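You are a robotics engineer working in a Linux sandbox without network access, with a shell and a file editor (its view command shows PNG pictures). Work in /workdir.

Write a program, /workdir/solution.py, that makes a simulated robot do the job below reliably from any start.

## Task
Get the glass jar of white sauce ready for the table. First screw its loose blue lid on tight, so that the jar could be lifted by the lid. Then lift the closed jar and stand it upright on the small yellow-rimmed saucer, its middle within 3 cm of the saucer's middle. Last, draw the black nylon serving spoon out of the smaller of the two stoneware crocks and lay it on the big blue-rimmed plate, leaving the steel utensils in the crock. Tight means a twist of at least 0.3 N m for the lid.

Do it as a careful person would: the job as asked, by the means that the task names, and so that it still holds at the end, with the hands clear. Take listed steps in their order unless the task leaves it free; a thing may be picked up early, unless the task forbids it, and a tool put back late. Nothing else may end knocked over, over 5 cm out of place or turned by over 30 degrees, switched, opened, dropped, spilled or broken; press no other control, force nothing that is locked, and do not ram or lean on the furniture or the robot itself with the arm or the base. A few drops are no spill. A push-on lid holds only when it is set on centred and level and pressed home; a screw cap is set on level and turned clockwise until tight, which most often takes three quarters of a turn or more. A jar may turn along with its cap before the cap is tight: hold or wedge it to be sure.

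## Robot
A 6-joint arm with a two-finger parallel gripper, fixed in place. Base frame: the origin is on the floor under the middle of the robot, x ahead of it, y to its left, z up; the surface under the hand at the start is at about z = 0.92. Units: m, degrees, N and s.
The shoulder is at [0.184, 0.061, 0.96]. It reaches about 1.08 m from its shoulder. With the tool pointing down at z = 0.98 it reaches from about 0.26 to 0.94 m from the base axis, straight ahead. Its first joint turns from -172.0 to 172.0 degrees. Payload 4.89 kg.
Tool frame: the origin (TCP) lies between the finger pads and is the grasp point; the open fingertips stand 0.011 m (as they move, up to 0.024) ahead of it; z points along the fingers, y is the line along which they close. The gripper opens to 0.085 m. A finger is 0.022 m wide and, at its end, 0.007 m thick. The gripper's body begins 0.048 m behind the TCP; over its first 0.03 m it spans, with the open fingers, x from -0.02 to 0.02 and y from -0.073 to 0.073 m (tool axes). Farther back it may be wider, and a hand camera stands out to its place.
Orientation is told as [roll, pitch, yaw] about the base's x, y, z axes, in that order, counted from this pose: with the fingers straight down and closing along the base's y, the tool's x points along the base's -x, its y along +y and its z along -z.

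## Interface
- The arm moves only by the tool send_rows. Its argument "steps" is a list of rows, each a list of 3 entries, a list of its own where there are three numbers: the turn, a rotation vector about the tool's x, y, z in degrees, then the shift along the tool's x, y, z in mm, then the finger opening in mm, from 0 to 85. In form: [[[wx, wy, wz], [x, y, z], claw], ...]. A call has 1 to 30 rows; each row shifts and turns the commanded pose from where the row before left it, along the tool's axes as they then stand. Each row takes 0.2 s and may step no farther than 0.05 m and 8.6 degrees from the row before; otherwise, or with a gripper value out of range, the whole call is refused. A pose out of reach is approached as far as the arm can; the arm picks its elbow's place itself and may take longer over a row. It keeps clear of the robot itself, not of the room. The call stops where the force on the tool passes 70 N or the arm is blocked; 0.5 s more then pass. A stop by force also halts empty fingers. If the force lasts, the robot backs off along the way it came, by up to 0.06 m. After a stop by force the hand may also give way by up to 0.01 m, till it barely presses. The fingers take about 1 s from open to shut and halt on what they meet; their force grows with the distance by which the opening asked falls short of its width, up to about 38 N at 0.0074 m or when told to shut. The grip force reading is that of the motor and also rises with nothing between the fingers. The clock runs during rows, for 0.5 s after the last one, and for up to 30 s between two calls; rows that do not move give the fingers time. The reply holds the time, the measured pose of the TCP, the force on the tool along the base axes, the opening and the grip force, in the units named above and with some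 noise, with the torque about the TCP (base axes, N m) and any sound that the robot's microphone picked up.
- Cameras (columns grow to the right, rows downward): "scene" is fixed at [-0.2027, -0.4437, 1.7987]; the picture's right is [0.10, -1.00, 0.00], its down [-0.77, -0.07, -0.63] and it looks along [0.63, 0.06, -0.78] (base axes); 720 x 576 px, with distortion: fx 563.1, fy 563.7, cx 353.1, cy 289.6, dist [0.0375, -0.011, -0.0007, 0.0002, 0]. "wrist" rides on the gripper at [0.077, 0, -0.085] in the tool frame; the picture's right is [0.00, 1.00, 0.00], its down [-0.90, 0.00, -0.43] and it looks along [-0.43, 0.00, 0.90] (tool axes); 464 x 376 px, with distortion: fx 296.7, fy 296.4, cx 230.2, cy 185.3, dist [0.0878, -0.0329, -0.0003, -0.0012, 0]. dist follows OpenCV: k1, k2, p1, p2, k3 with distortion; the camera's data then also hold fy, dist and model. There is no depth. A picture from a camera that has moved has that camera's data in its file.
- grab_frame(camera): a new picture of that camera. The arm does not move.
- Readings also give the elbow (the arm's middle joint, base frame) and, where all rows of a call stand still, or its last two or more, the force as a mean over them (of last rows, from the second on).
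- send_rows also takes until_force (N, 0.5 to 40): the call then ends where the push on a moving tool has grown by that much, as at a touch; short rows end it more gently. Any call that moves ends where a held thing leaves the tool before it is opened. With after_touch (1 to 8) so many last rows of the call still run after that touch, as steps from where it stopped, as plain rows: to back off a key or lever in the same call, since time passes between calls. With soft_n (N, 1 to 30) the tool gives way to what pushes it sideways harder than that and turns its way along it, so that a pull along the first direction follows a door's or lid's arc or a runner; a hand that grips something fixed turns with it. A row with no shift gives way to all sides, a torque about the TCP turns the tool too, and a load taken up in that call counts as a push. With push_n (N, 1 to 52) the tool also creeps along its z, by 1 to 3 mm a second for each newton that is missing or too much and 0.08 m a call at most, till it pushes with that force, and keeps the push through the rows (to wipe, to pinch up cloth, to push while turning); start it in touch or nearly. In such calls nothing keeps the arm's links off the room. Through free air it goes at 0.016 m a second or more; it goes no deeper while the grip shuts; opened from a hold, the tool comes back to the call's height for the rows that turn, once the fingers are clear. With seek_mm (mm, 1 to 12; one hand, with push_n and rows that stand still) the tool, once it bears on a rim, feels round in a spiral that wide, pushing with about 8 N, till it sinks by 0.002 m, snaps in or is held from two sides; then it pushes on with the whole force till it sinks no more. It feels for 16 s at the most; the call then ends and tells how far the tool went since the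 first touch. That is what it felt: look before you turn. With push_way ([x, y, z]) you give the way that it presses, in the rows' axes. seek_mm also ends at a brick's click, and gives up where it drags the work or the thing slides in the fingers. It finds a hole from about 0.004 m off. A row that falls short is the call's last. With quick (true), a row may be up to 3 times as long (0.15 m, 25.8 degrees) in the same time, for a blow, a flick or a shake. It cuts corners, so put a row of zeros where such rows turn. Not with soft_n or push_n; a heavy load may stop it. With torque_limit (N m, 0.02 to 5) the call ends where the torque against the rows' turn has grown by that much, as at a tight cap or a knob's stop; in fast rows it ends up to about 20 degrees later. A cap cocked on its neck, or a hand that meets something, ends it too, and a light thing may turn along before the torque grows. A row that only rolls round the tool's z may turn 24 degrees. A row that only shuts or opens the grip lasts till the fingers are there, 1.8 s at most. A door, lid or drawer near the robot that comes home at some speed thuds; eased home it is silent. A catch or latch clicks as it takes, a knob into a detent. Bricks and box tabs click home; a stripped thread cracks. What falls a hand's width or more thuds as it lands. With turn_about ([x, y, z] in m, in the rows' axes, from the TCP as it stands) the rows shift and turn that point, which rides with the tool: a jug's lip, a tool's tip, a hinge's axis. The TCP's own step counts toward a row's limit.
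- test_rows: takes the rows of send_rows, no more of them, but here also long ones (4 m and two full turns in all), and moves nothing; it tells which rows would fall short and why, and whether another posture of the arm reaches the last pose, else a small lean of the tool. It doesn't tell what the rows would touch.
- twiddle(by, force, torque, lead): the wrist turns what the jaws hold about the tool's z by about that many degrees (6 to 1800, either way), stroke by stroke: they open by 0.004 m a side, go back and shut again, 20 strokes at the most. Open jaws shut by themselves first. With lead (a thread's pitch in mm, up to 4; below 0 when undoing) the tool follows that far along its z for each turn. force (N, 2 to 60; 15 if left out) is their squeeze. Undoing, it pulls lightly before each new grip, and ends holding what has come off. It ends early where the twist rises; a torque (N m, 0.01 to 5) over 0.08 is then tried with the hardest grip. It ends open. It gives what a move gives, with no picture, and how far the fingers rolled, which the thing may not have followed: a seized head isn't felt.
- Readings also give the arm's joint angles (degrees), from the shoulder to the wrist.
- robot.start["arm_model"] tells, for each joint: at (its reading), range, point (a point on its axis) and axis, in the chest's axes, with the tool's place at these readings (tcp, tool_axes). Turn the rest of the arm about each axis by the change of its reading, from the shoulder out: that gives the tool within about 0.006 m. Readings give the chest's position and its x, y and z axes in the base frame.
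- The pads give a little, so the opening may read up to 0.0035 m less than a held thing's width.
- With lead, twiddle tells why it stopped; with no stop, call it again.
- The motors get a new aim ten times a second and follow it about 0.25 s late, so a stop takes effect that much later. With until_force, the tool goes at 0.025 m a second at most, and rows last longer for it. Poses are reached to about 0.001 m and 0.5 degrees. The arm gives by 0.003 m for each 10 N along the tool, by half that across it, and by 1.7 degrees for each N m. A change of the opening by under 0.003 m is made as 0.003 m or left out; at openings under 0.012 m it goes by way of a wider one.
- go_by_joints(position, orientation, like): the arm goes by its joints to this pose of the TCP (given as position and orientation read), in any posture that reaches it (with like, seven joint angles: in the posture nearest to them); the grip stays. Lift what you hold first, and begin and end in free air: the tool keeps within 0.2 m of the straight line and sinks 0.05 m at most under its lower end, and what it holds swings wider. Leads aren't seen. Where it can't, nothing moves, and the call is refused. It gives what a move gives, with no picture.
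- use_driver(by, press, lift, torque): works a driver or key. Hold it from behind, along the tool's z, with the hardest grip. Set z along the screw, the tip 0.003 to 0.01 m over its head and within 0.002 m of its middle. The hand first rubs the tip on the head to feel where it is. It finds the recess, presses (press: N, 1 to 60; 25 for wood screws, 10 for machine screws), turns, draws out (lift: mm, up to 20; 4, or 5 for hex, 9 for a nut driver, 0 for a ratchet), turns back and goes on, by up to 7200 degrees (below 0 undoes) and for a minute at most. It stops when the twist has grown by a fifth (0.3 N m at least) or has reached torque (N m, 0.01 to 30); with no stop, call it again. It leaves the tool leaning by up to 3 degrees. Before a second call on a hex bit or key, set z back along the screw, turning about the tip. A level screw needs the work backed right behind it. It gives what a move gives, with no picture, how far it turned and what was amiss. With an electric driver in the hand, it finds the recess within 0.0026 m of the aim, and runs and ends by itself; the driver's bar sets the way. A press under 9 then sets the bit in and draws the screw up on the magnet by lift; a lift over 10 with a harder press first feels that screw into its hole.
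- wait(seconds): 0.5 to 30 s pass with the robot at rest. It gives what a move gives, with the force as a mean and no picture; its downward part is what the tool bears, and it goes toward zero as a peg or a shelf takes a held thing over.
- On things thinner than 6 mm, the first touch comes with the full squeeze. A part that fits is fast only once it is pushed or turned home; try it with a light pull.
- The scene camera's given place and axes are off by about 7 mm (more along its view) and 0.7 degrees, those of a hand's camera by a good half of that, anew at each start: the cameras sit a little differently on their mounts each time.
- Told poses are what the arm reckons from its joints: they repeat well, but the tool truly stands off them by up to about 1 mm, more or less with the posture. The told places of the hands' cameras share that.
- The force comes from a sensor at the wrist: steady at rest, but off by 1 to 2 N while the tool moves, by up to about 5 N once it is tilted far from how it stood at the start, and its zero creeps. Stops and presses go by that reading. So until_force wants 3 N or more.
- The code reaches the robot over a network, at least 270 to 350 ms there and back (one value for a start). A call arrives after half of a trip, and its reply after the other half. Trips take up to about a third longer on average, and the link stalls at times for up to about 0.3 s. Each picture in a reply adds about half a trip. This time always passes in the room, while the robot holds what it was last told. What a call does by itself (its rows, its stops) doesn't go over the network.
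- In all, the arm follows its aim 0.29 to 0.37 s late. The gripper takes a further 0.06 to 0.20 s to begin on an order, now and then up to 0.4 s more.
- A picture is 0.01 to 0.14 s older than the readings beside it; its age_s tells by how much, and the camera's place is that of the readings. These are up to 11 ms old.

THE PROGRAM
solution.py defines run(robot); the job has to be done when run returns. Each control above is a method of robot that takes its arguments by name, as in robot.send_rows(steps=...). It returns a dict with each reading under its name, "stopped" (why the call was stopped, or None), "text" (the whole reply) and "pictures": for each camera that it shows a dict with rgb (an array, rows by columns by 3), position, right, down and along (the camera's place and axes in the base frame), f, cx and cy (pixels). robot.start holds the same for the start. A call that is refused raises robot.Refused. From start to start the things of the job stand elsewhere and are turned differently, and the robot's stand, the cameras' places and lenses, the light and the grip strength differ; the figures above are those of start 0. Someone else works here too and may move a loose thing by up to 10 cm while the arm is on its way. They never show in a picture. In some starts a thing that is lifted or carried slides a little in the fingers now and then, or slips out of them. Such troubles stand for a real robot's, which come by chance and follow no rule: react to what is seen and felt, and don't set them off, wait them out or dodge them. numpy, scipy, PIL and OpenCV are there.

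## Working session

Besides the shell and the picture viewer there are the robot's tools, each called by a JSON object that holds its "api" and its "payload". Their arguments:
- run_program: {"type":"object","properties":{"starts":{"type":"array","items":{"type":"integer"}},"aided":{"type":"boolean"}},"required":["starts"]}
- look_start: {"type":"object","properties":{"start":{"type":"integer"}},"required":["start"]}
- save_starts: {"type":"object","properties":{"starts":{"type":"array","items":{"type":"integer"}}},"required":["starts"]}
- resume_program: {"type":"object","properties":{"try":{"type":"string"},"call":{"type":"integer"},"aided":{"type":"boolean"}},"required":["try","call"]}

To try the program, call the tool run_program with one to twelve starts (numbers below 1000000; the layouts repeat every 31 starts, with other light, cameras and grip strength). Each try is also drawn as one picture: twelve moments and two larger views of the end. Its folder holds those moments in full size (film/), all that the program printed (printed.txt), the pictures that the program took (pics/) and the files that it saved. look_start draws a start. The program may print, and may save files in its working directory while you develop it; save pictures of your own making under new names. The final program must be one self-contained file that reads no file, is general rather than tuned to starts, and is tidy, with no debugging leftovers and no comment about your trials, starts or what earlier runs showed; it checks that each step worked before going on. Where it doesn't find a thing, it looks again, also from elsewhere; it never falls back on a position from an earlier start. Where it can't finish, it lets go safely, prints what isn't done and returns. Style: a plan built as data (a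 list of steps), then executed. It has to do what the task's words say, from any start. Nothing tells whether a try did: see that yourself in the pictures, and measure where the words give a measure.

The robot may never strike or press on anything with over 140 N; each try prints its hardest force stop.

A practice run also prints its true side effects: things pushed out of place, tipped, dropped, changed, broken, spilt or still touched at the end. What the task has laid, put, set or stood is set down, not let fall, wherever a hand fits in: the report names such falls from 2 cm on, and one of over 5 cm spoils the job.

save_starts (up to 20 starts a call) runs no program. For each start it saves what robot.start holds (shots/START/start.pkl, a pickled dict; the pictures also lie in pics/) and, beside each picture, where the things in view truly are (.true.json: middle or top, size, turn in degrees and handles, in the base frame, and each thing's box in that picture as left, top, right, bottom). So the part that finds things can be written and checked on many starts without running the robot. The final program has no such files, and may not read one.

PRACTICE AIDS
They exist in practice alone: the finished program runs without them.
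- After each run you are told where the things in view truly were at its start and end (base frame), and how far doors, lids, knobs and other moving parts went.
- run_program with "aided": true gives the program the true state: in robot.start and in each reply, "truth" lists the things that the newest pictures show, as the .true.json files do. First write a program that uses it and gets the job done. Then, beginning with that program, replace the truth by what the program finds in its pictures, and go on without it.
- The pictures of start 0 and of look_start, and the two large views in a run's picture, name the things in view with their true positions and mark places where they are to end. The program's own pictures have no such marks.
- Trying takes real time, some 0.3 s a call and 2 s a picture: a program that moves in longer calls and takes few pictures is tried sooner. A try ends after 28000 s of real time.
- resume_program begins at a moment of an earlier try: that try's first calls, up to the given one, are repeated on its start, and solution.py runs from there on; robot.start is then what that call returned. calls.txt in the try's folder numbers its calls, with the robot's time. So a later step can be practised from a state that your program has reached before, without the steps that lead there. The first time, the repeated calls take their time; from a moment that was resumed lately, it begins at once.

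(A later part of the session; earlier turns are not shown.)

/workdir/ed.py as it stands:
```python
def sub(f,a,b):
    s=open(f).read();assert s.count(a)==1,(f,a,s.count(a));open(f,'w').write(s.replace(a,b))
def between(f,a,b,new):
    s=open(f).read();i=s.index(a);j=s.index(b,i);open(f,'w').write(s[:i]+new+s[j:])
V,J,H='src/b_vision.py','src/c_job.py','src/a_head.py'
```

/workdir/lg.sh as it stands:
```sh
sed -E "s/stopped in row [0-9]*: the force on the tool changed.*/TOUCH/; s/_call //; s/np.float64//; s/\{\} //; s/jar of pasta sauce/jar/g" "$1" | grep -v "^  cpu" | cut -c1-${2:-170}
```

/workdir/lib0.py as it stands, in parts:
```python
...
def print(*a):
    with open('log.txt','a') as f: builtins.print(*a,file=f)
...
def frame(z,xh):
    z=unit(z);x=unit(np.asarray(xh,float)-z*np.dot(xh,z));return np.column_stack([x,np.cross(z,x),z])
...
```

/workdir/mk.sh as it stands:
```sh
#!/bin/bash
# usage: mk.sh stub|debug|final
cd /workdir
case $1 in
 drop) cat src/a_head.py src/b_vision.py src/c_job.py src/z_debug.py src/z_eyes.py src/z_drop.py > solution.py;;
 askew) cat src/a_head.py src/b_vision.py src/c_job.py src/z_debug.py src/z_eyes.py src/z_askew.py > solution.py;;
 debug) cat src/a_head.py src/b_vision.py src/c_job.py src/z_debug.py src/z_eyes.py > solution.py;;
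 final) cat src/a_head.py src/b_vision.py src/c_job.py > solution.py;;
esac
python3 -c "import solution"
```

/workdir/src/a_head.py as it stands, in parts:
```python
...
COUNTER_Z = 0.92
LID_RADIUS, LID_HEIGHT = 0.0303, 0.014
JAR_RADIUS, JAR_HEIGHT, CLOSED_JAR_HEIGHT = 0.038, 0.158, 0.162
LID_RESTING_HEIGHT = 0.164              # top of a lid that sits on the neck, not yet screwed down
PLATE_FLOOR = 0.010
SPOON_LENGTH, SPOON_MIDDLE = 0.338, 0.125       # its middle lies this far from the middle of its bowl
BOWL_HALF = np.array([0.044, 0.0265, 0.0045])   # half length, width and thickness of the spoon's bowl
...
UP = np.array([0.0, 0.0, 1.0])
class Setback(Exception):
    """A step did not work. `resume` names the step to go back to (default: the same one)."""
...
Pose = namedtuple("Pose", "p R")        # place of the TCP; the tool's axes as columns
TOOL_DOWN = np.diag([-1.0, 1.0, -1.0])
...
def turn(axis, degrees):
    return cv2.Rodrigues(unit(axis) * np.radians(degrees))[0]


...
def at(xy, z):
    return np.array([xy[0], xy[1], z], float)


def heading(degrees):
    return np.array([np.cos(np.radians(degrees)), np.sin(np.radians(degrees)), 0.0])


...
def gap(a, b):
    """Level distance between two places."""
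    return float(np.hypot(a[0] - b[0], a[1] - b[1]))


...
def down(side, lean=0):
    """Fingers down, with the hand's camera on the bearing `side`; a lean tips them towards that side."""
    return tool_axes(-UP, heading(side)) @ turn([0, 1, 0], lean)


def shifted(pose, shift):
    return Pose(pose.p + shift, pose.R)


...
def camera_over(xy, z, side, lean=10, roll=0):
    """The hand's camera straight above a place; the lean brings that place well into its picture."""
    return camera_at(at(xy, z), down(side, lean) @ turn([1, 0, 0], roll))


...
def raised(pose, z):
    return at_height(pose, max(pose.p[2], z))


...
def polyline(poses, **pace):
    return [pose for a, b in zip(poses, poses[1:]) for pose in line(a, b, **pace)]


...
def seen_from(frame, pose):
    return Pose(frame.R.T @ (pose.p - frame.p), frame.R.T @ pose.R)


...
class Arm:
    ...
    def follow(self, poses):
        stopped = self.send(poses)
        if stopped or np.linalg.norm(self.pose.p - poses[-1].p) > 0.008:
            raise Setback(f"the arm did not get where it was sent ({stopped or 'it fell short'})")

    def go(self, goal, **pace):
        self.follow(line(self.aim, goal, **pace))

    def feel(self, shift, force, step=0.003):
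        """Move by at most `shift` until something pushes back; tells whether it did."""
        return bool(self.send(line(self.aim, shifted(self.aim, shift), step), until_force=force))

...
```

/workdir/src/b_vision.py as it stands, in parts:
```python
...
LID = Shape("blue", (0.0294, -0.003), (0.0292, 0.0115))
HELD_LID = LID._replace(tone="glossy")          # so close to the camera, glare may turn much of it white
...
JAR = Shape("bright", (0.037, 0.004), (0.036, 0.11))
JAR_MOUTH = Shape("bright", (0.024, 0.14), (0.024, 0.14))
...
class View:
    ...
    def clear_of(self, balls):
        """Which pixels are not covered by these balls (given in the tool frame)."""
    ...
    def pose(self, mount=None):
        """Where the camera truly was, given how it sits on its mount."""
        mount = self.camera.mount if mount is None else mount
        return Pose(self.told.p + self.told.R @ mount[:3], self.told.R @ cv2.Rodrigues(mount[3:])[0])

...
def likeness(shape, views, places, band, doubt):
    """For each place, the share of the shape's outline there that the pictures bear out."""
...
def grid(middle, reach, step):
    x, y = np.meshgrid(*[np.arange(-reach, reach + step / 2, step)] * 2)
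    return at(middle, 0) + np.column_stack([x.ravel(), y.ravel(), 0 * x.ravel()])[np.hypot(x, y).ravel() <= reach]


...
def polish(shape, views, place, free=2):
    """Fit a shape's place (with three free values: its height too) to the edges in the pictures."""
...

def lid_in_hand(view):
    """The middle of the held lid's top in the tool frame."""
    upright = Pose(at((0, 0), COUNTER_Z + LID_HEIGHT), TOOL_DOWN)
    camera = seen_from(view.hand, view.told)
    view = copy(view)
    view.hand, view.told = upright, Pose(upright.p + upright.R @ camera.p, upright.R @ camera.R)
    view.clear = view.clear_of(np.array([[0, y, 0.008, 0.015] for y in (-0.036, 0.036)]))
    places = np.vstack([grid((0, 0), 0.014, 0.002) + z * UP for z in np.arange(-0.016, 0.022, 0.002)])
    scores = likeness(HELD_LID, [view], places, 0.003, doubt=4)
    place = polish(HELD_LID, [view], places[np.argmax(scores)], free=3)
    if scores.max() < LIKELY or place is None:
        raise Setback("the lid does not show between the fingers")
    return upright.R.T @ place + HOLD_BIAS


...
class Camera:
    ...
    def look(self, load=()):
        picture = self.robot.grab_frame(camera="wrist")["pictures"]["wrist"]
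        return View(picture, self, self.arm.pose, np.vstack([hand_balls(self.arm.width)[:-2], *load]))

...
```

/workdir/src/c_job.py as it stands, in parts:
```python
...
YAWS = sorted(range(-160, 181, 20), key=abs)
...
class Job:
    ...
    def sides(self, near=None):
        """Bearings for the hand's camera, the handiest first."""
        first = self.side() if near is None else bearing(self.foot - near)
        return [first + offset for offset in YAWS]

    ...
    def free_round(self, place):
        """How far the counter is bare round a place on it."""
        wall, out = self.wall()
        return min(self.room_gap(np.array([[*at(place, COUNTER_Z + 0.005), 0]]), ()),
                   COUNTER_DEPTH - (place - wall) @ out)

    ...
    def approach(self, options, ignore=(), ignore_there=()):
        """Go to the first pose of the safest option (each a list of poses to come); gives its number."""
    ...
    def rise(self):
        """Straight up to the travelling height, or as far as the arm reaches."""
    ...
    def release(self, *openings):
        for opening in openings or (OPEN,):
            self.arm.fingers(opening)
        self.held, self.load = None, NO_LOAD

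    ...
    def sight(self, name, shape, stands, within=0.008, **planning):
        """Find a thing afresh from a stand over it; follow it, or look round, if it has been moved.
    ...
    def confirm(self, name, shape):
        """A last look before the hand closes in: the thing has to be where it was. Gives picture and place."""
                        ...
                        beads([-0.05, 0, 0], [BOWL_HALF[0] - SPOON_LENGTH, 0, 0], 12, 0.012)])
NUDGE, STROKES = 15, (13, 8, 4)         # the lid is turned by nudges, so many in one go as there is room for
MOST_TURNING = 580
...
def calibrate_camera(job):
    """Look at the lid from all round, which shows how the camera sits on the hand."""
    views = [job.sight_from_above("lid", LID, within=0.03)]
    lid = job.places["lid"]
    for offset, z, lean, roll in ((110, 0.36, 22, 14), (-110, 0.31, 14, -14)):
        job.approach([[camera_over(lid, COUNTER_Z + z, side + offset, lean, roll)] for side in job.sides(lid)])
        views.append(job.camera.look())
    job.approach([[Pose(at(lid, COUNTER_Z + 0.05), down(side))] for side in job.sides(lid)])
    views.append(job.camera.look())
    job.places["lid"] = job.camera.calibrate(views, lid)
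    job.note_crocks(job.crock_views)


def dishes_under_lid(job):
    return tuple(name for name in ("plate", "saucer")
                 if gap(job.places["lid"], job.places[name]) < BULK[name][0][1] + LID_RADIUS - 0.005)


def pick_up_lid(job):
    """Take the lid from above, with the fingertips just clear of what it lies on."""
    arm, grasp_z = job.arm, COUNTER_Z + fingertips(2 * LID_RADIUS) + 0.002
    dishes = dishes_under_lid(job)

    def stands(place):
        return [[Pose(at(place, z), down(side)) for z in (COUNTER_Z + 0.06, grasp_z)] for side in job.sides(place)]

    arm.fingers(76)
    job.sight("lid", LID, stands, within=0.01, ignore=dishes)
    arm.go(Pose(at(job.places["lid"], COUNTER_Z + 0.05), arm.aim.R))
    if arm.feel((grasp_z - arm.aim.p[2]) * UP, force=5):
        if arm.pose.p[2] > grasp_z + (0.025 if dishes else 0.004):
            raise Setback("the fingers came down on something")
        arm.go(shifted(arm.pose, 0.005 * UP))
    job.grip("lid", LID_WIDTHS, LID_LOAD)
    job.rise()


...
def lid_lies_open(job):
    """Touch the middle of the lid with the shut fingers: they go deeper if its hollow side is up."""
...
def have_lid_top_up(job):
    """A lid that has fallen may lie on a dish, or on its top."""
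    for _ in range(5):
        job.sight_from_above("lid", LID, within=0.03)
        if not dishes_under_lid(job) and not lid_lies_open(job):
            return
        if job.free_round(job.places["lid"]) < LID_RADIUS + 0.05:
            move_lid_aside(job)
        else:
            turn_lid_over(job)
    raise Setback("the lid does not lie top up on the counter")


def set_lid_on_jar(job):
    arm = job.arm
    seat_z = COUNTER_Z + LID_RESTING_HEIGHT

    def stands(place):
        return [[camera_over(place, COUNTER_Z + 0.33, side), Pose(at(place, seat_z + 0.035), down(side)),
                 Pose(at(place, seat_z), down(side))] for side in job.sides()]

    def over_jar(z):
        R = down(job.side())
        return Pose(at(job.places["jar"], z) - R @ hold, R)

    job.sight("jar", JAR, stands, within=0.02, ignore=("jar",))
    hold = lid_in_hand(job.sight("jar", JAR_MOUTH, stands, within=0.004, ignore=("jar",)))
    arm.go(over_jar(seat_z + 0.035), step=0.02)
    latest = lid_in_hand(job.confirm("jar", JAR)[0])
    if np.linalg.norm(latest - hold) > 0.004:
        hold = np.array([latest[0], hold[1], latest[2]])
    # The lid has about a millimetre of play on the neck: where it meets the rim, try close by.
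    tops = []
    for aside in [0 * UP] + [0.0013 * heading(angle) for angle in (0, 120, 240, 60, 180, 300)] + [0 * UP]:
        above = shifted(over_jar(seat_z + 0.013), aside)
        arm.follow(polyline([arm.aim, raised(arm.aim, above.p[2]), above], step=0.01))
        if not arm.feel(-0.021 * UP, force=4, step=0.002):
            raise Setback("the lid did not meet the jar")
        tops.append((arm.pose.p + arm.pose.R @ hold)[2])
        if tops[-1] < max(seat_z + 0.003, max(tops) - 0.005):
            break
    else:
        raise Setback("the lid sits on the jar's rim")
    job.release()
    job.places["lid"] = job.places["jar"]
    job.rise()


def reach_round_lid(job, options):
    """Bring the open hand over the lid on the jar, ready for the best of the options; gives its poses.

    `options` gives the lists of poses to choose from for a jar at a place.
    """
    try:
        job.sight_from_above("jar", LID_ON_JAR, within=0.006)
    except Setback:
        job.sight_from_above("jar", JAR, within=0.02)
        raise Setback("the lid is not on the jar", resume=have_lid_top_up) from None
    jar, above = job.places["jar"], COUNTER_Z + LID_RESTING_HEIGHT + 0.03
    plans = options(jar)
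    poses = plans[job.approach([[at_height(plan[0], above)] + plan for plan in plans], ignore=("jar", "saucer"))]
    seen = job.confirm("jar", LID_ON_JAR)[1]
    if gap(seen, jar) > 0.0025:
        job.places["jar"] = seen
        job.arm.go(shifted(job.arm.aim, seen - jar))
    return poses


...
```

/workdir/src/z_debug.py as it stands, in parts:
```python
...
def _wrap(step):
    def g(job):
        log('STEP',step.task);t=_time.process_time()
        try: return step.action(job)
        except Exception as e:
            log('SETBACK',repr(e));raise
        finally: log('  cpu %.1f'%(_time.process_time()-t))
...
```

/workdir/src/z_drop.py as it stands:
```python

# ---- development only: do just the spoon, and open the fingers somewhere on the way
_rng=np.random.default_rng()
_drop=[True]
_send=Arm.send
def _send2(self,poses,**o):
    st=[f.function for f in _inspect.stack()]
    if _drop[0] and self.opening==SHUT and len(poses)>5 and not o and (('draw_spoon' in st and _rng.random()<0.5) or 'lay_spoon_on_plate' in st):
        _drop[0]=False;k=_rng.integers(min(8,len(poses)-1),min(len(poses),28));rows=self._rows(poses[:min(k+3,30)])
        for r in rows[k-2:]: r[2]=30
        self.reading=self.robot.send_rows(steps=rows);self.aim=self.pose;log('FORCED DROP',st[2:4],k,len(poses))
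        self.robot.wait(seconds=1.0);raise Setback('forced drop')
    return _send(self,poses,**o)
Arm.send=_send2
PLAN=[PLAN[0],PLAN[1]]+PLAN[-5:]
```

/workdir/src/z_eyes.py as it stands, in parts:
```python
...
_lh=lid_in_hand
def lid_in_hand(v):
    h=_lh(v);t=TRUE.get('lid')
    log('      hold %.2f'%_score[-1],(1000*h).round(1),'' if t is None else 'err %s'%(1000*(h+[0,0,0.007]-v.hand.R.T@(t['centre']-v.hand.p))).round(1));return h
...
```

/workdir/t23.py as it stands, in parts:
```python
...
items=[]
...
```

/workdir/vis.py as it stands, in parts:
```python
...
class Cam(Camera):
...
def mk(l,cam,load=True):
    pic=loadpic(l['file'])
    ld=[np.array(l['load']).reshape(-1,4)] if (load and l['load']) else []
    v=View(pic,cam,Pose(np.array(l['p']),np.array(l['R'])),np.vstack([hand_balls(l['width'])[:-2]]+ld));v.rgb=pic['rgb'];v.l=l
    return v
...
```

View /workdir/runs/028_start75/film.png

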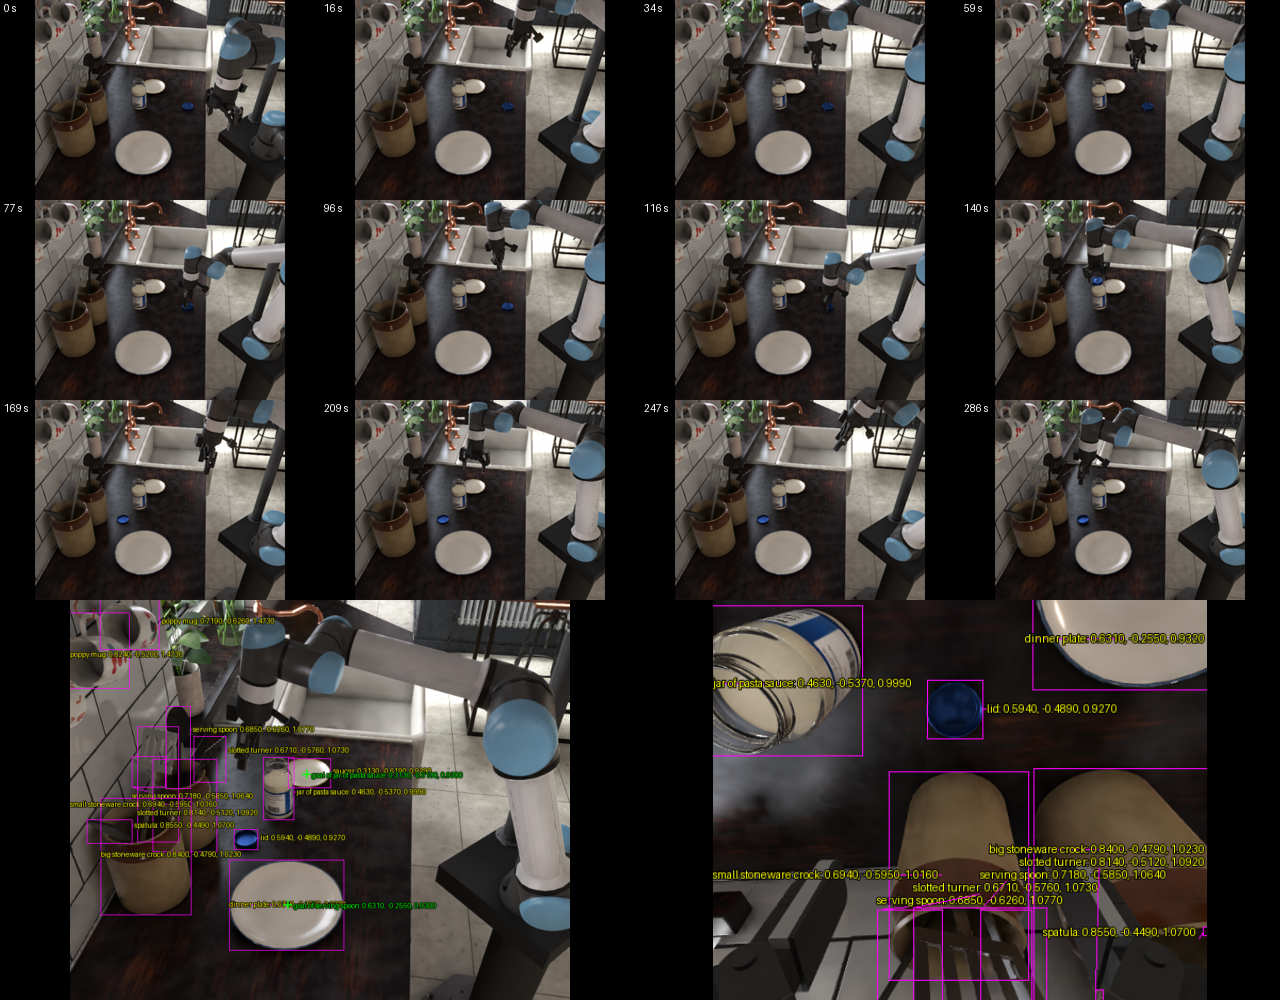

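```bash
cd /workdir && cat > t25.py <<'E'
from t23 import *
def fit(view,shape,depth):
    upright = Pose(at((0, 0), COUNTER_Z + LID_HEIGHT), TOOL_DOWN)
    camera = seen_from(view.hand, view.told)
    view = copy(view)
    view.hand, view.told = upright, Pose(upright.p + upright.R @ camera.p, upright.R @ camera.R)
    view.clear = view.clear_of(np.array([[0, y, 0.008, 0.015] for y in (-0.036, 0.036)]))
    places = np.vstack([grid((0, 0), 0.014, 0.002) + z * UP for z in np.arange(-0.016, 0.022, 0.002)]) if depth is None else grid((0,0),0.014,0.001)-depth*UP
    scores = likeness(shape, [view], places, 0.003, doubt=4)
    place = polish(shape, [view], places[np.argmax(scores)], free=3 if depth is None else 2)
    return upright.R.T @ place
import collections
runs=collections.OrderedDict()
for l in items: runs.setdefault(l['run'],[]).append(l)
rows=[]
for r,ls in runs.items():
    o=[]
    for l in ls[-2:]:
        c=Cam();c.mount=np.array(l['mount']);v=mk(l,c)
        t=l['truth']['lid'];h=np.array(l['R']).T@(np.array(t['centre'])-l['p'])-[0,0,0.007]
        o.append([1000*(fit(v,s,d)-h) for s,d in ((LID,None),(HELD_LID,None),(LID,h[2]),(HELD_LID,h[2]))])
    o=np.array(o);rows.append(o)
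    print(r[:3]+r[9:],' | '.join(' '.join('%4.1f'%x for x in o[:,k,0]) for k in range(4)),'| z',' '.join('%4.1f'%x for x in o[:,:2,2].T.ravel()))
A=np.concatenate(rows);print(np.median(A[:,:,0],0).round(2),A[:,:,0].std(0).round(2))
E
python3 t25.py
```

```text
0210 -2.4 -2.0 | -2.4 -2.0 | -2.6 -1.7 | -2.6 -1.7 | z -0.3  0.4 -0.3  0.4
0211  0.1  0.0 |  0.1  0.0 |  0.5 -0.0 |  0.5 -0.0 | z  0.5 -0.1  0.5 -0.1
0215 -0.5  0.0 | -0.5  0.0 | -0.7 -0.2 | -0.7 -0.2 | z -0.3 -0.3 -0.3 -0.3
02231 -0.9 -1.4 | -0.9 -1.1 | -1.0 -0.2 | -1.0 -0.2 | z -0.2  2.1 -0.2  1.3
02233 -1.6 -2.8 | -1.6 -2.8 | -1.9 -2.9 | -1.9 -2.9 | z -0.2 -0.2 -0.2 -0.2
02234 -2.0 -2.1 | -2.1 -2.1 | -2.1 -1.2 | -2.0 -1.3 | z -0.0  1.6  0.1  1.6
02235  0.4 -0.6 |  0.4 -0.6 | -2.6 -0.5 | -2.6 -0.5 | z -2.4  0.1 -2.4  0.1
02236 -1.0 -1.2 | -1.0 -1.2 | -1.3 -1.3 | -1.3 -1.3 | z -0.5 -0.2 -0.5 -0.2
02237  0.0 -0.3 |  0.0 -0.3 |  0.1 -0.0 |  0.1 -0.0 | z  0.1  0.3  0.1  0.3
02238 -2.6 -2.6 | -2.6 -2.6 | -2.6 -1.9 | -2.6 -1.9 | z -0.1  0.7 -0.1  0.7
02239 -0.7 -0.7 | -0.7 -0.7 | -0.6 -0.4 | -0.6 -0.4 | z  0.0  0.4  0.0  0.4
02240 -1.1 -1.1 | -1.1 -1.1 | -0.3  0.5 | -0.3  0.5 | z  1.4  1.4  1.4  1.4
02241 -1.4 -1.2 | -1.5 -1.2 | -1.7 -1.3 | -1.7 -1.3 | z -0.5 -0.0 -0.3 -0.0
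02242 -1.1 -0.2 | -1.1 -0.2 | -1.0 -0.3 | -1.0 -0.3 | z  0.1 -0.0  0.1 -0.0
02332 -3.4 -4.0 | -3.4 -4.0 |  1.5  1.0 |  1.5  1.0 | z  4.6  4.7  4.6  4.7
02731 -1.1 -0.9 | -1.1 -0.9 | -1.2 -0.4 | -1.2 -0.5 | z -0.0  0.7 -0.1  0.5
02732  0.3  0.4 |  0.3  0.4 | -0.0  0.5 | -0.0  0.5 | z -0.5  0.1 -0.5  0.1
02735 -2.4 -2.1 | -2.4 -2.1 | -2.2 -1.6 | -2.2 -1.6 | z  0.2  0.7  0.2  0.7
02740 -1.1 -0.9 | -1.1 -0.9 | -0.7 -0.2 | -0.7 -0.2 | z  0.5  0.9  0.5  0.9
02764 -4.7 -4.6 |  0.3 -1.9 |  2.7 -0.8 | -1.2  0.3 | z  6.6  7.7 -3.7  2.1
02765  0.1  0.1 |  0.1  0.1 |  1.1  0.0 |  0.1  0.0 | z  0.1 -0.1  0.1 -0.1
02766 -0.7 -1.7 | -0.7 -1.9 | -0.2 -1.3 | -0.2 -1.2 | z  0.7  0.7  0.7  1.1
02767 -1.0 -1.8 | -1.0 -1.8 | -1.5 -1.9 | -1.5 -1.9 | z -0.9 -0.1 -0.9 -0.1
02768 -1.7 -2.5 | -1.7 -2.5 | -0.6 -2.5 | -0.6 -2.5 | z -0.2 -0.1 -0.2 -0.1
02769 -1.4 -0.8 | -1.4 -0.8 | -1.9 -0.5 | -1.9 -0.5 | z -0.8  0.3 -0.8  0.3
02770 -1.4 -1.9 | -1.4 -1.9 | -1.4 -0.6 | -1.4 -0.6 | z -0.0  1.3 -0.0  1.3
02771  0.3  0.1 |  0.3  0.1 |  1.0  0.8 |  1.0  0.8 | z  1.0  0.8  1.0  0.8
02864 -1.1 -1.2 | -1.1 -1.2 |  0.2  0.6 |  0.2  0.6 | z  1.2  1.5  1.1  1.5
02872 -2.1 -1.8 | -2.1 -1.8 | -2.1 -1.0 | -2.1 -1.0 | z  0.0  1.0  0.0  1.0
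02873 -0.2 -0.6 | -0.2 -0.6 | -0.5 -0.1 | -0.5 -0.1 | z -0.4  0.7 -0.4  0.7
02874  1.8  3.4 |  1.8  3.4 | -2.5 -0.9 | -2.5 -0.9 | z -7.2 -9.0 -7.2 -9.0
02875 -0.8 -1.5 | -0.8 -1.5 | -0.7 -1.5 | -0.7 -1.5 | z  0.1  0.1  0.1  0.1
02876  2.5 -1.8 |  2.5  0.1 |  4.5  0.0 |  0.6  0.0 | z -4.6  3.8 -4.6 -0.1
[-1.09 -1.07 -0.68 -0.68] [1.37 1.24 1.28 1.02]
```

```bash
cd /workdir && python3 - <<'E'
from ed import *
sub(V,'''def lid_in_hand(view):
    """The middle of the held lid's top in the tool frame."""''','''def lid_in_hand(view, depth=None):
    """The middle of the held lid's top in the tool frame; more exact where its depth there is given."""''')
sub(V,'''    places = np.vstack([grid((0, 0), 0.014, 0.002) + z * UP for z in np.arange(-0.016, 0.022, 0.002)])
''','''    depths = np.arange(-0.02, 0.018, 0.002) if depth is None else [depth]
    places = np.vstack([grid((0, 0), 0.014, 0.002) - z * UP for z in depths])
''')
sub(V,"places[np.argmax(scores)], free=3)","places[np.argmax(scores)], free=3 if depth is None else 2)")
sub(H,'''LID_RESTING_HEIGHT = 0.164              # top of a lid that sits on the neck, not yet screwed down
''','''LID_RESTING_HEIGHT = 0.164              # top of a lid that sits on the neck, not yet screwed down
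LID_PERCHED_HEIGHT = 0.172              # and of one that stands on the neck's rim, off centre
''')
between(J,"def set_lid_on_jar(job):","def reach_round_lid(",'''def set_lid_on_jar(job):
    """First touch the jar's rim off centre: the lid is seated once it goes well deeper than that."""
    arm, rim_z = job.arm, COUNTER_Z + LID_PERCHED_HEIGHT

    def stands(place):
        return [[camera_over(place, COUNTER_Z + 0.33, side), Pose(at(place, rim_z + 0.027), down(side)),
                 Pose(at(place, rim_z - 0.008), down(side))] for side in job.sides()]

    def over_jar(height):
        R = down(job.side())
        return Pose(at(job.places["jar"], rim_z + height) - R @ hold, R)

    def touch(height, aside):
        above = shifted(over_jar(height), aside)
        arm.follow(polyline([arm.aim, raised(arm.aim, above.p[2]), above], step=0.01))
        if not arm.feel(-(height + 0.015) * UP, force=4, step=0.002):
            raise Setback("the lid did not meet the jar")
        return arm.pose.p[2]

    job.sight("jar", JAR, stands, within=0.02, ignore=("jar",))
    hold = lid_in_hand(job.sight("jar", JAR_MOUTH, stands, within=0.004, ignore=("jar",)))
    arm.go(over_jar(0.027), step=0.02)
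    job.confirm("jar", JAR)
    perched = touch(0.014, 0.005 * arm.aim.R[:, 1])
    hold = lid_in_hand(job.camera.look(), depth=perched - rim_z)
    if not any(touch(0.004, aside) < perched - 0.005 for aside in SEEKING):
        raise Setback("the lid does not go over the jar's neck")
    if gap(lid_in_hand(job.camera.look(), depth=hold[2]), hold) > 0.0028:
        raise Setback("the lid has slid in the fingers")
    job.release()
    job.places["lid"] = job.places["jar"]
    job.rise()


''')
sub(J,'''NUDGE, STROKES =''','''# The lid has about a millimetre of play on the neck: where it meets the rim, it is tried close by.
SEEKING = [0 * UP] + [0.0013 * heading(angle) for angle in (0, 120, 240, 60, 180, 300)]
NUDGE, STROKES =''')
sub(J,'''def pick_up_lid(job):''','''def pick_up_lid(job, leans=(0,)):''')
sub(J,'''        return [[Pose(at(place, z), down(side)) for z in (COUNTER_Z + 0.06, grasp_z)] for side in job.sides(place)]
''','''        return [[Pose(at(place, z), down(side, lean)) for z in (COUNTER_Z + 0.06, grasp_z)]
                for lean in leans for side in job.sides(place)]
''')
sub(J,'''    pick_up_lid(job)
    job.approach([[Pose(at(spot, COUNTER_Z + 0.05), down(side))] for side in job.sides()])
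''','''    pick_up_lid(job, leans=(0, -15, -30))
    job.approach([[Pose(at(spot, COUNTER_Z + 0.05), turn(UP, yaw) @ job.arm.aim.R)] for yaw in YAWS])
''')
sub(J,'''    """A lid that has fallen may lie on a dish, or on its top."""''','''    """A lid that has fallen may lie on a dish, under the utensils that lean out of the crocks, or on its top."""''')
sub(J,'''        if not dishes_under_lid(job) and not lid_lies_open(job):
            return
        if job.free_round(job.places["lid"]) < LID_RADIUS + 0.05:
''','''        lid = job.places["lid"]
        awkward = dishes_under_lid(job) or any(gap(lid, job.places[name]) < 0.2 for name in ("crock", "big crock"))
        if not awkward and not lid_lies_open(job):
            return
        if awkward or job.free_round(lid) < LID_RADIUS + 0.05:
''')
sub('src/z_eyes.py','''def lid_in_hand(v):
    h=_lh(v)''','''def lid_in_hand(v,depth=None):
    h=_lh(v,depth)''')
E
./mk.sh askew
```

```text
(no output)
```

{"api": "run_program", "payload": {"starts": [64,72,75,76,77], "aided": true}}

```text
start 64: the program ran to its end; ended at 428 s after 350 calls; force stops 0; side effects: pasta sauce jar/cap is still touched; picture: runs/029_start64/film.png
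truly, at the start (base frame, m): jar of pasta sauce middle [0.401, -0.542, 0.999], turned -15.0 degrees; saucer middle [0.162, -0.757, 0.93], turned 136.0 degrees; serving spoon middle [0.649, -0.661, 1.077], turned -130.0 degrees; dinner plate middle [0.508, -0.233, 0.932], turned -21.0 degrees; lid middle [0.156, -0.48, 0.927], turned 135.0 degrees
truly, at the end (base frame, m): jar of pasta sauce middle [0.4, -0.542, 1.036], turned -45.0 degrees; saucer middle [0.162, -0.757, 0.93], turned 136.0 degrees; serving spoon middle [0.649, -0.661, 1.077], turned -130.0 degrees; dinner plate middle [0.508, -0.233, 0.932], turned -21.0 degrees; lid middle [0.4, -0.542, 1.112], turned -82.0 degrees; slotted turner middle [0.635, -0.611, 1.073], turned 117.0 degrees; small stoneware crock middle [0.659, -0.631, 1.016], turned 135.0 degrees; serving spoon middle [0.683, -0.62, 1.064], turned -1.0 degrees; slotted turner middle [0.779, -0.547, 1.092], turned -149.0 degrees; big stoneware crock middle [0.805, -0.515, 1.023], turned 135.0 degrees; spatula middle [0.82, -0.484, 1.07], turned 29.0 degrees
truly, parts that move: sink-side top drawer slides from 0 (shut) to 420 (open) mm: 0 at the start, 0 to 0 on the way, 0 at the end; blind cord pull turns from -1 (shut) to 40 (open) degrees: 0 at the start, 0 to 0 on the way, 0 at the end; hot tap turns from 0 (shut) to 80 (open) degrees: 0 at the start, 0 to 0 on the way, 0 at the end; tap spout turns from -45 (shut) to 45 (open) degrees: 0 at the start, 0 to 0 on the way, 0 at the end
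screw the lid tight: the lid is not on the jar
have the lid lie top up: the lid is not where it was
lift the jar: the held thing slipped out of the fingers
Done: the closed jar stands on the saucer and the black spoon lies on the plate.

start 72: the program crashed; ended at 235 s after 175 calls; force stops 0; side effects: none; picture: runs/029_start72/film.png
truly, at the start (base frame, m): jar of pasta sauce middle [0.444, -0.573, 0.999], turned -122.0 degrees; saucer middle [0.236, -0.703, 0.929], turned 17.0 degrees; serving spoon middle [0.72, -0.661, 1.077], turned -130.0 degrees; dinner plate middle [0.529, -0.371, 0.932], turned 39.0 degrees; lid middle [0.285, -0.469, 0.927], turned 135.0 degrees; slotted turner middle [0.706, -0.611, 1.073], turned 117.0 degrees
truly, at the end (base frame, m): jar of pasta sauce middle [0.444, -0.571, 0.999], turned -122.0 degrees; saucer middle [0.236, -0.703, 0.929], turned 17.0 degrees; serving spoon middle [0.72, -0.661, 1.077], turned -130.0 degrees; dinner plate middle [0.529, -0.371, 0.932], turned 39.0 degrees; slotted turner middle [0.706, -0.611, 1.073], turned 117.0 degrees; serving spoon middle [0.753, -0.62, 1.064], turned -1.0 degrees; small stoneware crock middle [0.73, -0.631, 1.016], turned 135.0 degrees; lid middle [0.621, -0.647, 0.927], turned -166.0 degrees; slotted turner middle [0.85, -0.547, 1.092], turned -149.0 degrees; poppy mug middle [0.755, -0.662, 1.473], turned -135.0 degrees; big stoneware crock middle [0.875, -0.515, 1.023], turned 135.0 degrees
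truly, parts that move: sink-side top drawer slides from 0 (shut) to 420 (open) mm: 0 at the start, 0 to 0 on the way, 0 at the end
screw the lid tight: the lid is not on the jar
have the lid lie top up: the lid is not where it was
Traceback (most recent call last):
  File "solution.py", line 1501, in run
    return _run(robot)
  File "solution.py", line 1438, in run
    step.action(job)
    ~~~~~~~~~~~^^^^^
  File "solution.py", line 1475, in g
    try: return step.action(job)
                ~~~~~~~~~~~^^^^^
  File "solution.py", line 1075, in have_lid_top_up
    move_lid_aside(job)
    ~~~~~~~~~~~~~~^^^^^
  File "solution.py", line 1025, in move_lid_aside
    pick_up_lid(job, leans=(0, -15, -30))
    ~~~~~~~~~~~^^^^^^^^^^^^^^^^^^^^^^^^^^
TypeError: _wrap.<locals>.g() got an unexpected keyword argument 'leans'

start 75: the program crashed; ended at 231 s after 231 calls; force stops 0; side effects: none; picture: runs/029_start75/film.png
truly, at the start (base frame, m): jar of pasta sauce middle [0.462, -0.537, 0.999], turned 6.0 degrees; saucer middle [0.313, -0.619, 0.929], turned -43.0 degrees; serving spoon middle [0.685, -0.626, 1.077], turned -130.0 degrees; dinner plate middle [0.631, -0.255, 0.932], turned 44.0 degrees
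truly, at the end (base frame, m): jar of pasta sauce middle [0.462, -0.538, 0.999], turned 6.0 degrees; saucer middle [0.313, -0.619, 0.929], turned -43.0 degrees; serving spoon middle [0.685, -0.626, 1.077], turned -130.0 degrees; dinner plate middle [0.631, -0.255, 0.932], turned 44.0 degrees; lid middle [0.278, -0.609, 0.94], turned 155.0 degrees; slotted turner middle [0.671, -0.576, 1.073], turned 117.0 degrees; geranium pot middle [0.467, -0.999, 1.183], turned 135.0 degrees; blind cord pull middle [0.544, -0.849, 1.462], turned to 0.0 degrees (shut -1.0, open 40.0); small stoneware crock middle [0.694, -0.595, 1.016], turned 135.0 degrees; serving spoon middle [0.718, -0.585, 1.064], turned -1.0 degrees; hot tap middle [0.168, -1.066, 1.079], turned to 0.0 degrees (shut 0.0, open 80.0)
truly, parts that move: blind cord pull turns from -1 (shut) to 40 (open) degrees: 0 at the start, 0 to 0 on the way, 0 at the end; hot tap turns from 0 (shut) to 80 (open) degrees: 0 at the start, 0 to 0 on the way, 0 at the end
screw the lid tight: the lid is not on the jar
have the lid lie top up: the lid is not where it was
Traceback (most recent call last):
  File "solution.py", line 1501, in run
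    return _run(robot)
  File "solution.py", line 1438, in run
    step.action(job)
    ~~~~~~~~~~~^^^^^
  File "solution.py", line 1475, in g
    try: return step.action(job)
                ~~~~~~~~~~~^^^^^
  File "solution.py", line 1075, in have_lid_top_up
    move_lid_aside(job)
    ~~~~~~~~~~~~~~^^^^^
  File "solution.py", line 1025, in move_lid_aside
    pick_up_lid(job, leans=(0, -15, -30))
    ~~~~~~~~~~~^^^^^^^^^^^^^^^^^^^^^^^^^^
TypeError: _wrap.<locals>.g() got an unexpected keyword argument 'leans'

start 76: the program ran to its end; ended at 411 s after 348 calls; force stops 0; side effects: pasta sauce jar/cap is still touched; picture: runs/029_start76/film.png
truly, at the start (base frame, m): jar of pasta sauce middle [0.383, -0.59, 0.999], turned 59.0 degrees; saucer middle [0.056, -0.633, 0.929], turned 130.0 degrees; serving spoon middle [0.649, -0.661, 1.077], turned -130.0 degrees; dinner plate middle [0.524, -0.284, 0.932], turned 13.0 degrees
truly, at the end (base frame, m): jar of pasta sauce middle [0.378, -0.588, 1.036], turned 45.0 degrees; saucer middle [0.056, -0.633, 0.929], turned 130.0 degrees; serving spoon middle [0.649, -0.661, 1.077], turned -130.0 degrees; dinner plate middle [0.524, -0.284, 0.932], turned 13.0 degrees; lid middle [0.378, -0.588, 1.112], turned 40.0 degrees; slotted turner middle [0.635, -0.611, 1.073], turned 117.0 degrees; small stoneware crock middle [0.659, -0.631, 1.016], turned 135.0 degrees; serving spoon middle [0.683, -0.62, 1.064], turned -1.0 degrees; slotted turner middle [0.779, -0.547, 1.092], turned -149.0 degrees; big stoneware crock middle [0.805, -0.515, 1.023], turned 135.0 degrees
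truly, parts that move: blind cord pull turns from -1 (shut) to 40 (open) degrees: 0 at the start, 0 to 0 on the way, 0 at the end; hot tap turns from 0 (shut) to 80 (open) degrees: 0 at the start, 0 to 0 on the way, 0 at the end
screw the lid tight: the lid is not on the jar
have the lid lie top up: the lid is not where it was
Done: the closed jar stands on the saucer and the black spoon lies on the plate.

start 77: the program crashed; ended at 223 s after 199 calls; force stops 0; side effects: none; picture: runs/029_start77/film.png
truly, at the start (base frame, m): jar of pasta sauce middle [0.439, -0.388, 0.999], turned -130.0 degrees; saucer middle [0.086, -0.614, 0.929], turned -162.0 degrees; serving spoon middle [0.579, -0.661, 1.077], turned -130.0 degrees; dinner plate middle [0.532, -0.204, 0.932], turned 135.0 degrees; lid middle [0.214, -0.352, 0.927], turned 135.0 degrees
truly, at the end (base frame, m): jar of pasta sauce middle [0.438, -0.388, 0.999], turned -130.0 degrees; saucer middle [0.086, -0.614, 0.929], turned -162.0 degrees; serving spoon middle [0.579, -0.661, 1.077], turned -130.0 degrees; dinner plate middle [0.532, -0.204, 0.932], turned 135.0 degrees; lid middle [0.575, -0.144, 0.94], turned -77.0 degrees; spatula middle [0.749, -0.484, 1.07], turned 29.0 degrees; big stoneware crock middle [0.734, -0.515, 1.023], turned 135.0 degrees; slotted turner middle [0.708, -0.547, 1.092], turned -149.0 degrees; coral pattern mug middle [0.829, -0.446, 1.473], turned -134.0 degrees; slotted turner middle [0.564, -0.611, 1.073], turned 117.0 degrees
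truly, parts that move: sink-side top drawer slides from 0 (shut) to 420 (open) mm: 0 at the start, 0 to 0 on the way, 0 at the end
screw the lid tight: the lid is not on the jar
have the lid lie top up: the lid is not where it was
Traceback (most recent call last):
  File "solution.py", line 1501, in run
    return _run(robot)
  File "solution.py", line 1438, in run
    step.action(job)
    ~~~~~~~~~~~^^^^^
  File "solution.py", line 1475, in g
    try: return step.action(job)
                ~~~~~~~~~~~^^^^^
  File "solution.py", line 1075, in have_lid_top_up
    move_lid_aside(job)
    ~~~~~~~~~~~~~~^^^^^
  File "solution.py", line 1025, in move_lid_aside
    pick_up_lid(job, leans=(0, -15, -30))
    ~~~~~~~~~~~^^^^^^^^^^^^^^^^^^^^^^^^^^
TypeError: _wrap.<locals>.g() got an unexpected keyword argument 'leans'
```

```bash
cd /workdir && sed -i 's/    def g(job):/    def g(job,**k):/; s/try: return step.action(job)/try: return step.action(job,**k)/' src/z_debug.py && ./mk.sh askew && for s in 64 72 75 76 77; do echo == $s; ./lg.sh runs/029_start$s/log.txt 130 | grep -E "hold|ASKEW|'until_force': 4" | sed -E "s/\{'until_force': 4\} [0-9]+ t [0-9.]+ //; s/ F .*//" | tr -s ' ' | tr '\n' ';' | cut -c1-620; echo; done
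```

```text
== 64
 hold 0.67 [ 1.6 -0.8 4. ] err [ 1.2 -0.9 -3.3]; p [0.4062, -0.5429, 1.0994]; hold 0.75 [ 0.5 -0.6 7.4] err [ 0.5 -0.4 -0. ]; p [0.4012, -0.5433, 1.0918]; hold 0.78 [ 1. -0.4 7.4] err [ 0.6 -0.3 0.6]; p [0.4061, -0.5339, 1.0993];FORCED ASKEW 0.010494764449524702 -37.685545283049954; hold 0.82 [-0.7 -0.9 2.7] err [-0.9 -0.3 0.2]; p [0.4062, -0.5395, 1.0964]; hold 0.78 [-1.4 -0.4 4.4] err [-1.1 -0. 2. ]; p [0.401, -0.5425, 1.0867]; hold 0.78 [-2. -0.2 4.4] err [-1.5 0. 2.7];

== 72
 hold 0.80 [0.7 0.8 6.4] err [-1.7 0.6 -0.5]; p [0.4488, -0.5738, 1.0986]; hold 0.82 [0.5 1.3 6.6] err [-1.3 0.9 -0. ]; p [0.4445, -0.5736, 1.0913]; hold 0.83 [0.6 1.2 6.6] err [-1.1 1.6 -0.7]; p [0.4528, -0.5769, 1.0989];FORCED ASKEW 0.008776314442338298 244.99660784777598;

== 75
 hold 0.79 [-0. 1.2 7. ] err [-0.9 0.9 -0.2]; p [0.4664, -0.5397, 1.0989]; hold 0.79 [0.8 1.2 6.9] err [-0.8 1.9 -0. ]; p [0.4618, -0.5397, 1.0912]; hold 0.78 [0.9 1.4 6.9] err [-0.8 1.5 -0.3]; p [0.4541, -0.5412, 1.0987];FORCED ASKEW 0.008595999899021246 116.9296215418022;

== 76
 hold 0.71 [ 2.2 -0.1 1.5] err [ 3.6 -0.9 -4.9]; p [0.3878, -0.591, 1.0988]; hold 0.76 [-0. -0.7 6.8] err [ 1. -0.8 0. ]; p [0.3828, -0.5891, 1.0913]; hold 0.78 [ 0.7 -0.2 6.8] err [ 1.7 -0.3 0.5]; p [0.3778, -0.5933, 1.0987];FORCED ASKEW 0.006074852137651606 126.525541112843; hold 0.73 [ 2.3 -0.9 2.3] err [ 2.8 -0.6 -5.5]; p [0.3889, -0.5914, 1.0995]; hold 0.78 [-0. -0.1 7.5] err [ 0.7 -0.2 0. ]; p [0.382, -0.5885, 1.092]; hold 0.78 [ 0.4 -0.2 7.5] err [ 1. -0.2 0.5];

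== 77
 hold 0.86 [0. 0.2 7.8] err [-1.3 0.4 0. ]; p [0.4445, -0.3879, 1.0994]; hold 0.85 [0.8 0.5 7.4] err [-0.2 0.6 -0. ]; p [0.44, -0.3892, 1.0921]; hold 0.85 [0.5 0.7 7.4] err [-0.9 1.1 0.3]; p [0.4389, -0.3789, 1.0992];FORCED ASKEW 0.01088939415739431 -16.490971902765168;
```

{"api": "run_program", "payload": {"starts": [72,75,77,78], "aided": true}}

```text
start 72: the program ran to its end; ended at 389 s after 223 calls; force stops 0; side effects: none; picture: runs/030_start72/film.png
truly, at the start (base frame, m): jar of pasta sauce middle [0.444, -0.573, 0.999], turned -122.0 degrees; saucer middle [0.236, -0.703, 0.929], turned 17.0 degrees; serving spoon middle [0.72, -0.661, 1.077], turned -130.0 degrees; dinner plate middle [0.529, -0.371, 0.932], turned 39.0 degrees; lid middle [0.285, -0.469, 0.927], turned 135.0 degrees; slotted turner middle [0.706, -0.611, 1.073], turned 117.0 degrees
truly, at the end (base frame, m): 
truly, parts that move: sink-side top drawer slides from 0 (shut) to 420 (open) mm: 0 at the start, 0 to 0 on the way, 0 at the end
screw the lid tight: the fingers did not get hold of the lid
screw the lid tight: the lid is not on the jar
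have the lid lie top up: there is no clear way for the arm
have the lid lie top up: there is no clear way for the arm
have the lid lie top up: there is no clear way for the arm
have the lid lie top up: there is no clear way for the arm
Not done: have the lid lie top up; pick up the lid; set the lid on the jar; screw the lid tight; lift the jar.

start 75: the program ran to its end; ended at 391 s after 267 calls; force stops 0; side effects: none; picture: runs/030_start75/film.png
truly, at the start (base frame, m): jar of pasta sauce middle [0.462, -0.537, 0.999], turned 6.0 degrees; saucer middle [0.313, -0.619, 0.929], turned -43.0 degrees; serving spoon middle [0.685, -0.626, 1.077], turned -130.0 degrees; dinner plate middle [0.631, -0.255, 0.932], turned 44.0 degrees
truly, at the end (base frame, m): jar of pasta sauce middle [0.464, -0.537, 0.999], turned 6.0 degrees; saucer middle [0.312, -0.619, 0.929], turned -43.0 degrees; serving spoon middle [0.685, -0.626, 1.077], turned -130.0 degrees; dinner plate middle [0.631, -0.255, 0.932], turned 44.0 degrees; slotted turner middle [0.671, -0.576, 1.073], turned 117.0 degrees; lid middle [0.489, -0.621, 0.927], turned 77.0 degrees; serving spoon middle [0.718, -0.585, 1.064], turned -1.0 degrees; small stoneware crock middle [0.694, -0.595, 1.016], turned 135.0 degrees; slotted turner middle [0.814, -0.512, 1.092], turned -149.0 degrees; geranium pot middle [0.467, -0.999, 1.183], turned 135.0 degrees; big stoneware crock middle [0.84, -0.479, 1.023], turned 135.0 degrees; poppy mug middle [0.719, -0.626, 1.473], turned -135.0 degrees; blind cord pull middle [0.544, -0.849, 1.462], turned to 0.0 degrees (shut -1.0, open 40.0); spatula middle [0.855, -0.449, 1.07], turned 29.0 degrees
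truly, parts that move: blind cord pull turns from -1 (shut) to 40 (open) degrees: 0 at the start, 0 to 0 on the way, 0 at the end
screw the lid tight: the lid is not on the jar
have the lid lie top up: there is no clear way for the arm
have the lid lie top up: there is no clear way for the arm
have the lid lie top up: there is no clear way for the arm
have the lid lie top up: there is no clear way for the arm
Not done: have the lid lie top up; pick up the lid; set the lid on the jar; screw the lid tight; lift the jar.

start 77: the program ran to its end; ended at 300 s after 217 calls; force stops 0; side effects: none; picture: runs/030_start77/film.png
truly, at the start (base frame, m): jar of pasta sauce middle [0.439, -0.388, 0.999], turned -130.0 degrees; saucer middle [0.086, -0.614, 0.929], turned -162.0 degrees; serving spoon middle [0.579, -0.661, 1.077], turned -130.0 degrees; dinner plate middle [0.532, -0.204, 0.932], turned 135.0 degrees; lid middle [0.214, -0.352, 0.927], turned 135.0 degrees
truly, at the end (base frame, m): jar of pasta sauce middle [0.439, -0.388, 0.999], turned -130.0 degrees; saucer middle [0.086, -0.614, 0.929], turned -162.0 degrees; serving spoon middle [0.579, -0.661, 1.077], turned -130.0 degrees; dinner plate middle [0.532, -0.204, 0.932], turned 135.0 degrees; lid middle [0.439, -0.388, 1.097], turned 134.0 degrees; slotted turner middle [0.564, -0.611, 1.073], turned 117.0 degrees; serving spoon middle [0.612, -0.62, 1.064], turned -1.0 degrees; slotted turner middle [0.708, -0.547, 1.092], turned -149.0 degrees; small stoneware crock middle [0.588, -0.631, 1.016], turned 135.0 degrees; spatula middle [0.749, -0.484, 1.07], turned 29.0 degrees; big stoneware crock middle [0.734, -0.515, 1.023], turned 135.0 degrees
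truly, parts that move: sink-side top drawer slides from 0 (shut) to 420 (open) mm: 0 at the start, 0 to 0 on the way, 0 at the end
screw the lid tight: the lid sits askew
set the lid on the jar: the lid does not go over the jar's neck
set the lid on the jar: the lid does not go over the jar's neck
set the lid on the jar: the lid does not go over the jar's neck
set the lid on the jar: the lid does not go over the jar's neck
Not done: have the lid lie top up; pick up the lid; set the lid on the jar; screw the lid tight; lift the jar.

start 78: the program ran to its end; ended at 323 s after 339 calls; force stops 0; side effects: pasta sauce jar/cap on the floor; picture: runs/030_start78/film.png
truly, at the start (base frame, m): jar of pasta sauce middle [0.48, -0.53, 0.999], turned -120.0 degrees; saucer middle [0.226, -0.679, 0.929], turned 14.0 degrees; serving spoon middle [0.649, -0.661, 1.077], turned -130.0 degrees; dinner plate middle [0.594, -0.212, 0.932], turned 135.0 degrees; lid middle [0.276, -0.361, 0.927], turned 135.0 degrees
truly, at the end (base frame, m): jar of pasta sauce middle [0.48, -0.53, 0.999], turned -120.0 degrees; saucer middle [0.226, -0.679, 0.929], turned 14.0 degrees; serving spoon middle [0.649, -0.661, 1.077], turned -130.0 degrees; dinner plate middle [0.594, -0.212, 0.932], turned 135.0 degrees
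truly, parts that move: sink-side top drawer slides from 0 (shut) to 420 (open) mm: 0 at the start, 0 to 0 on the way, 0 at the end
pick up the lid: the held thing slipped out of the fingers
have the lid lie top up: the lid is not where it was
have the lid lie top up: could not find the lid
have the lid lie top up: could not find the lid
have the lid lie top up: could not find the lid
Not done: have the lid lie top up; pick up the lid; set the lid on the jar; screw the lid tight; lift the jar.
```

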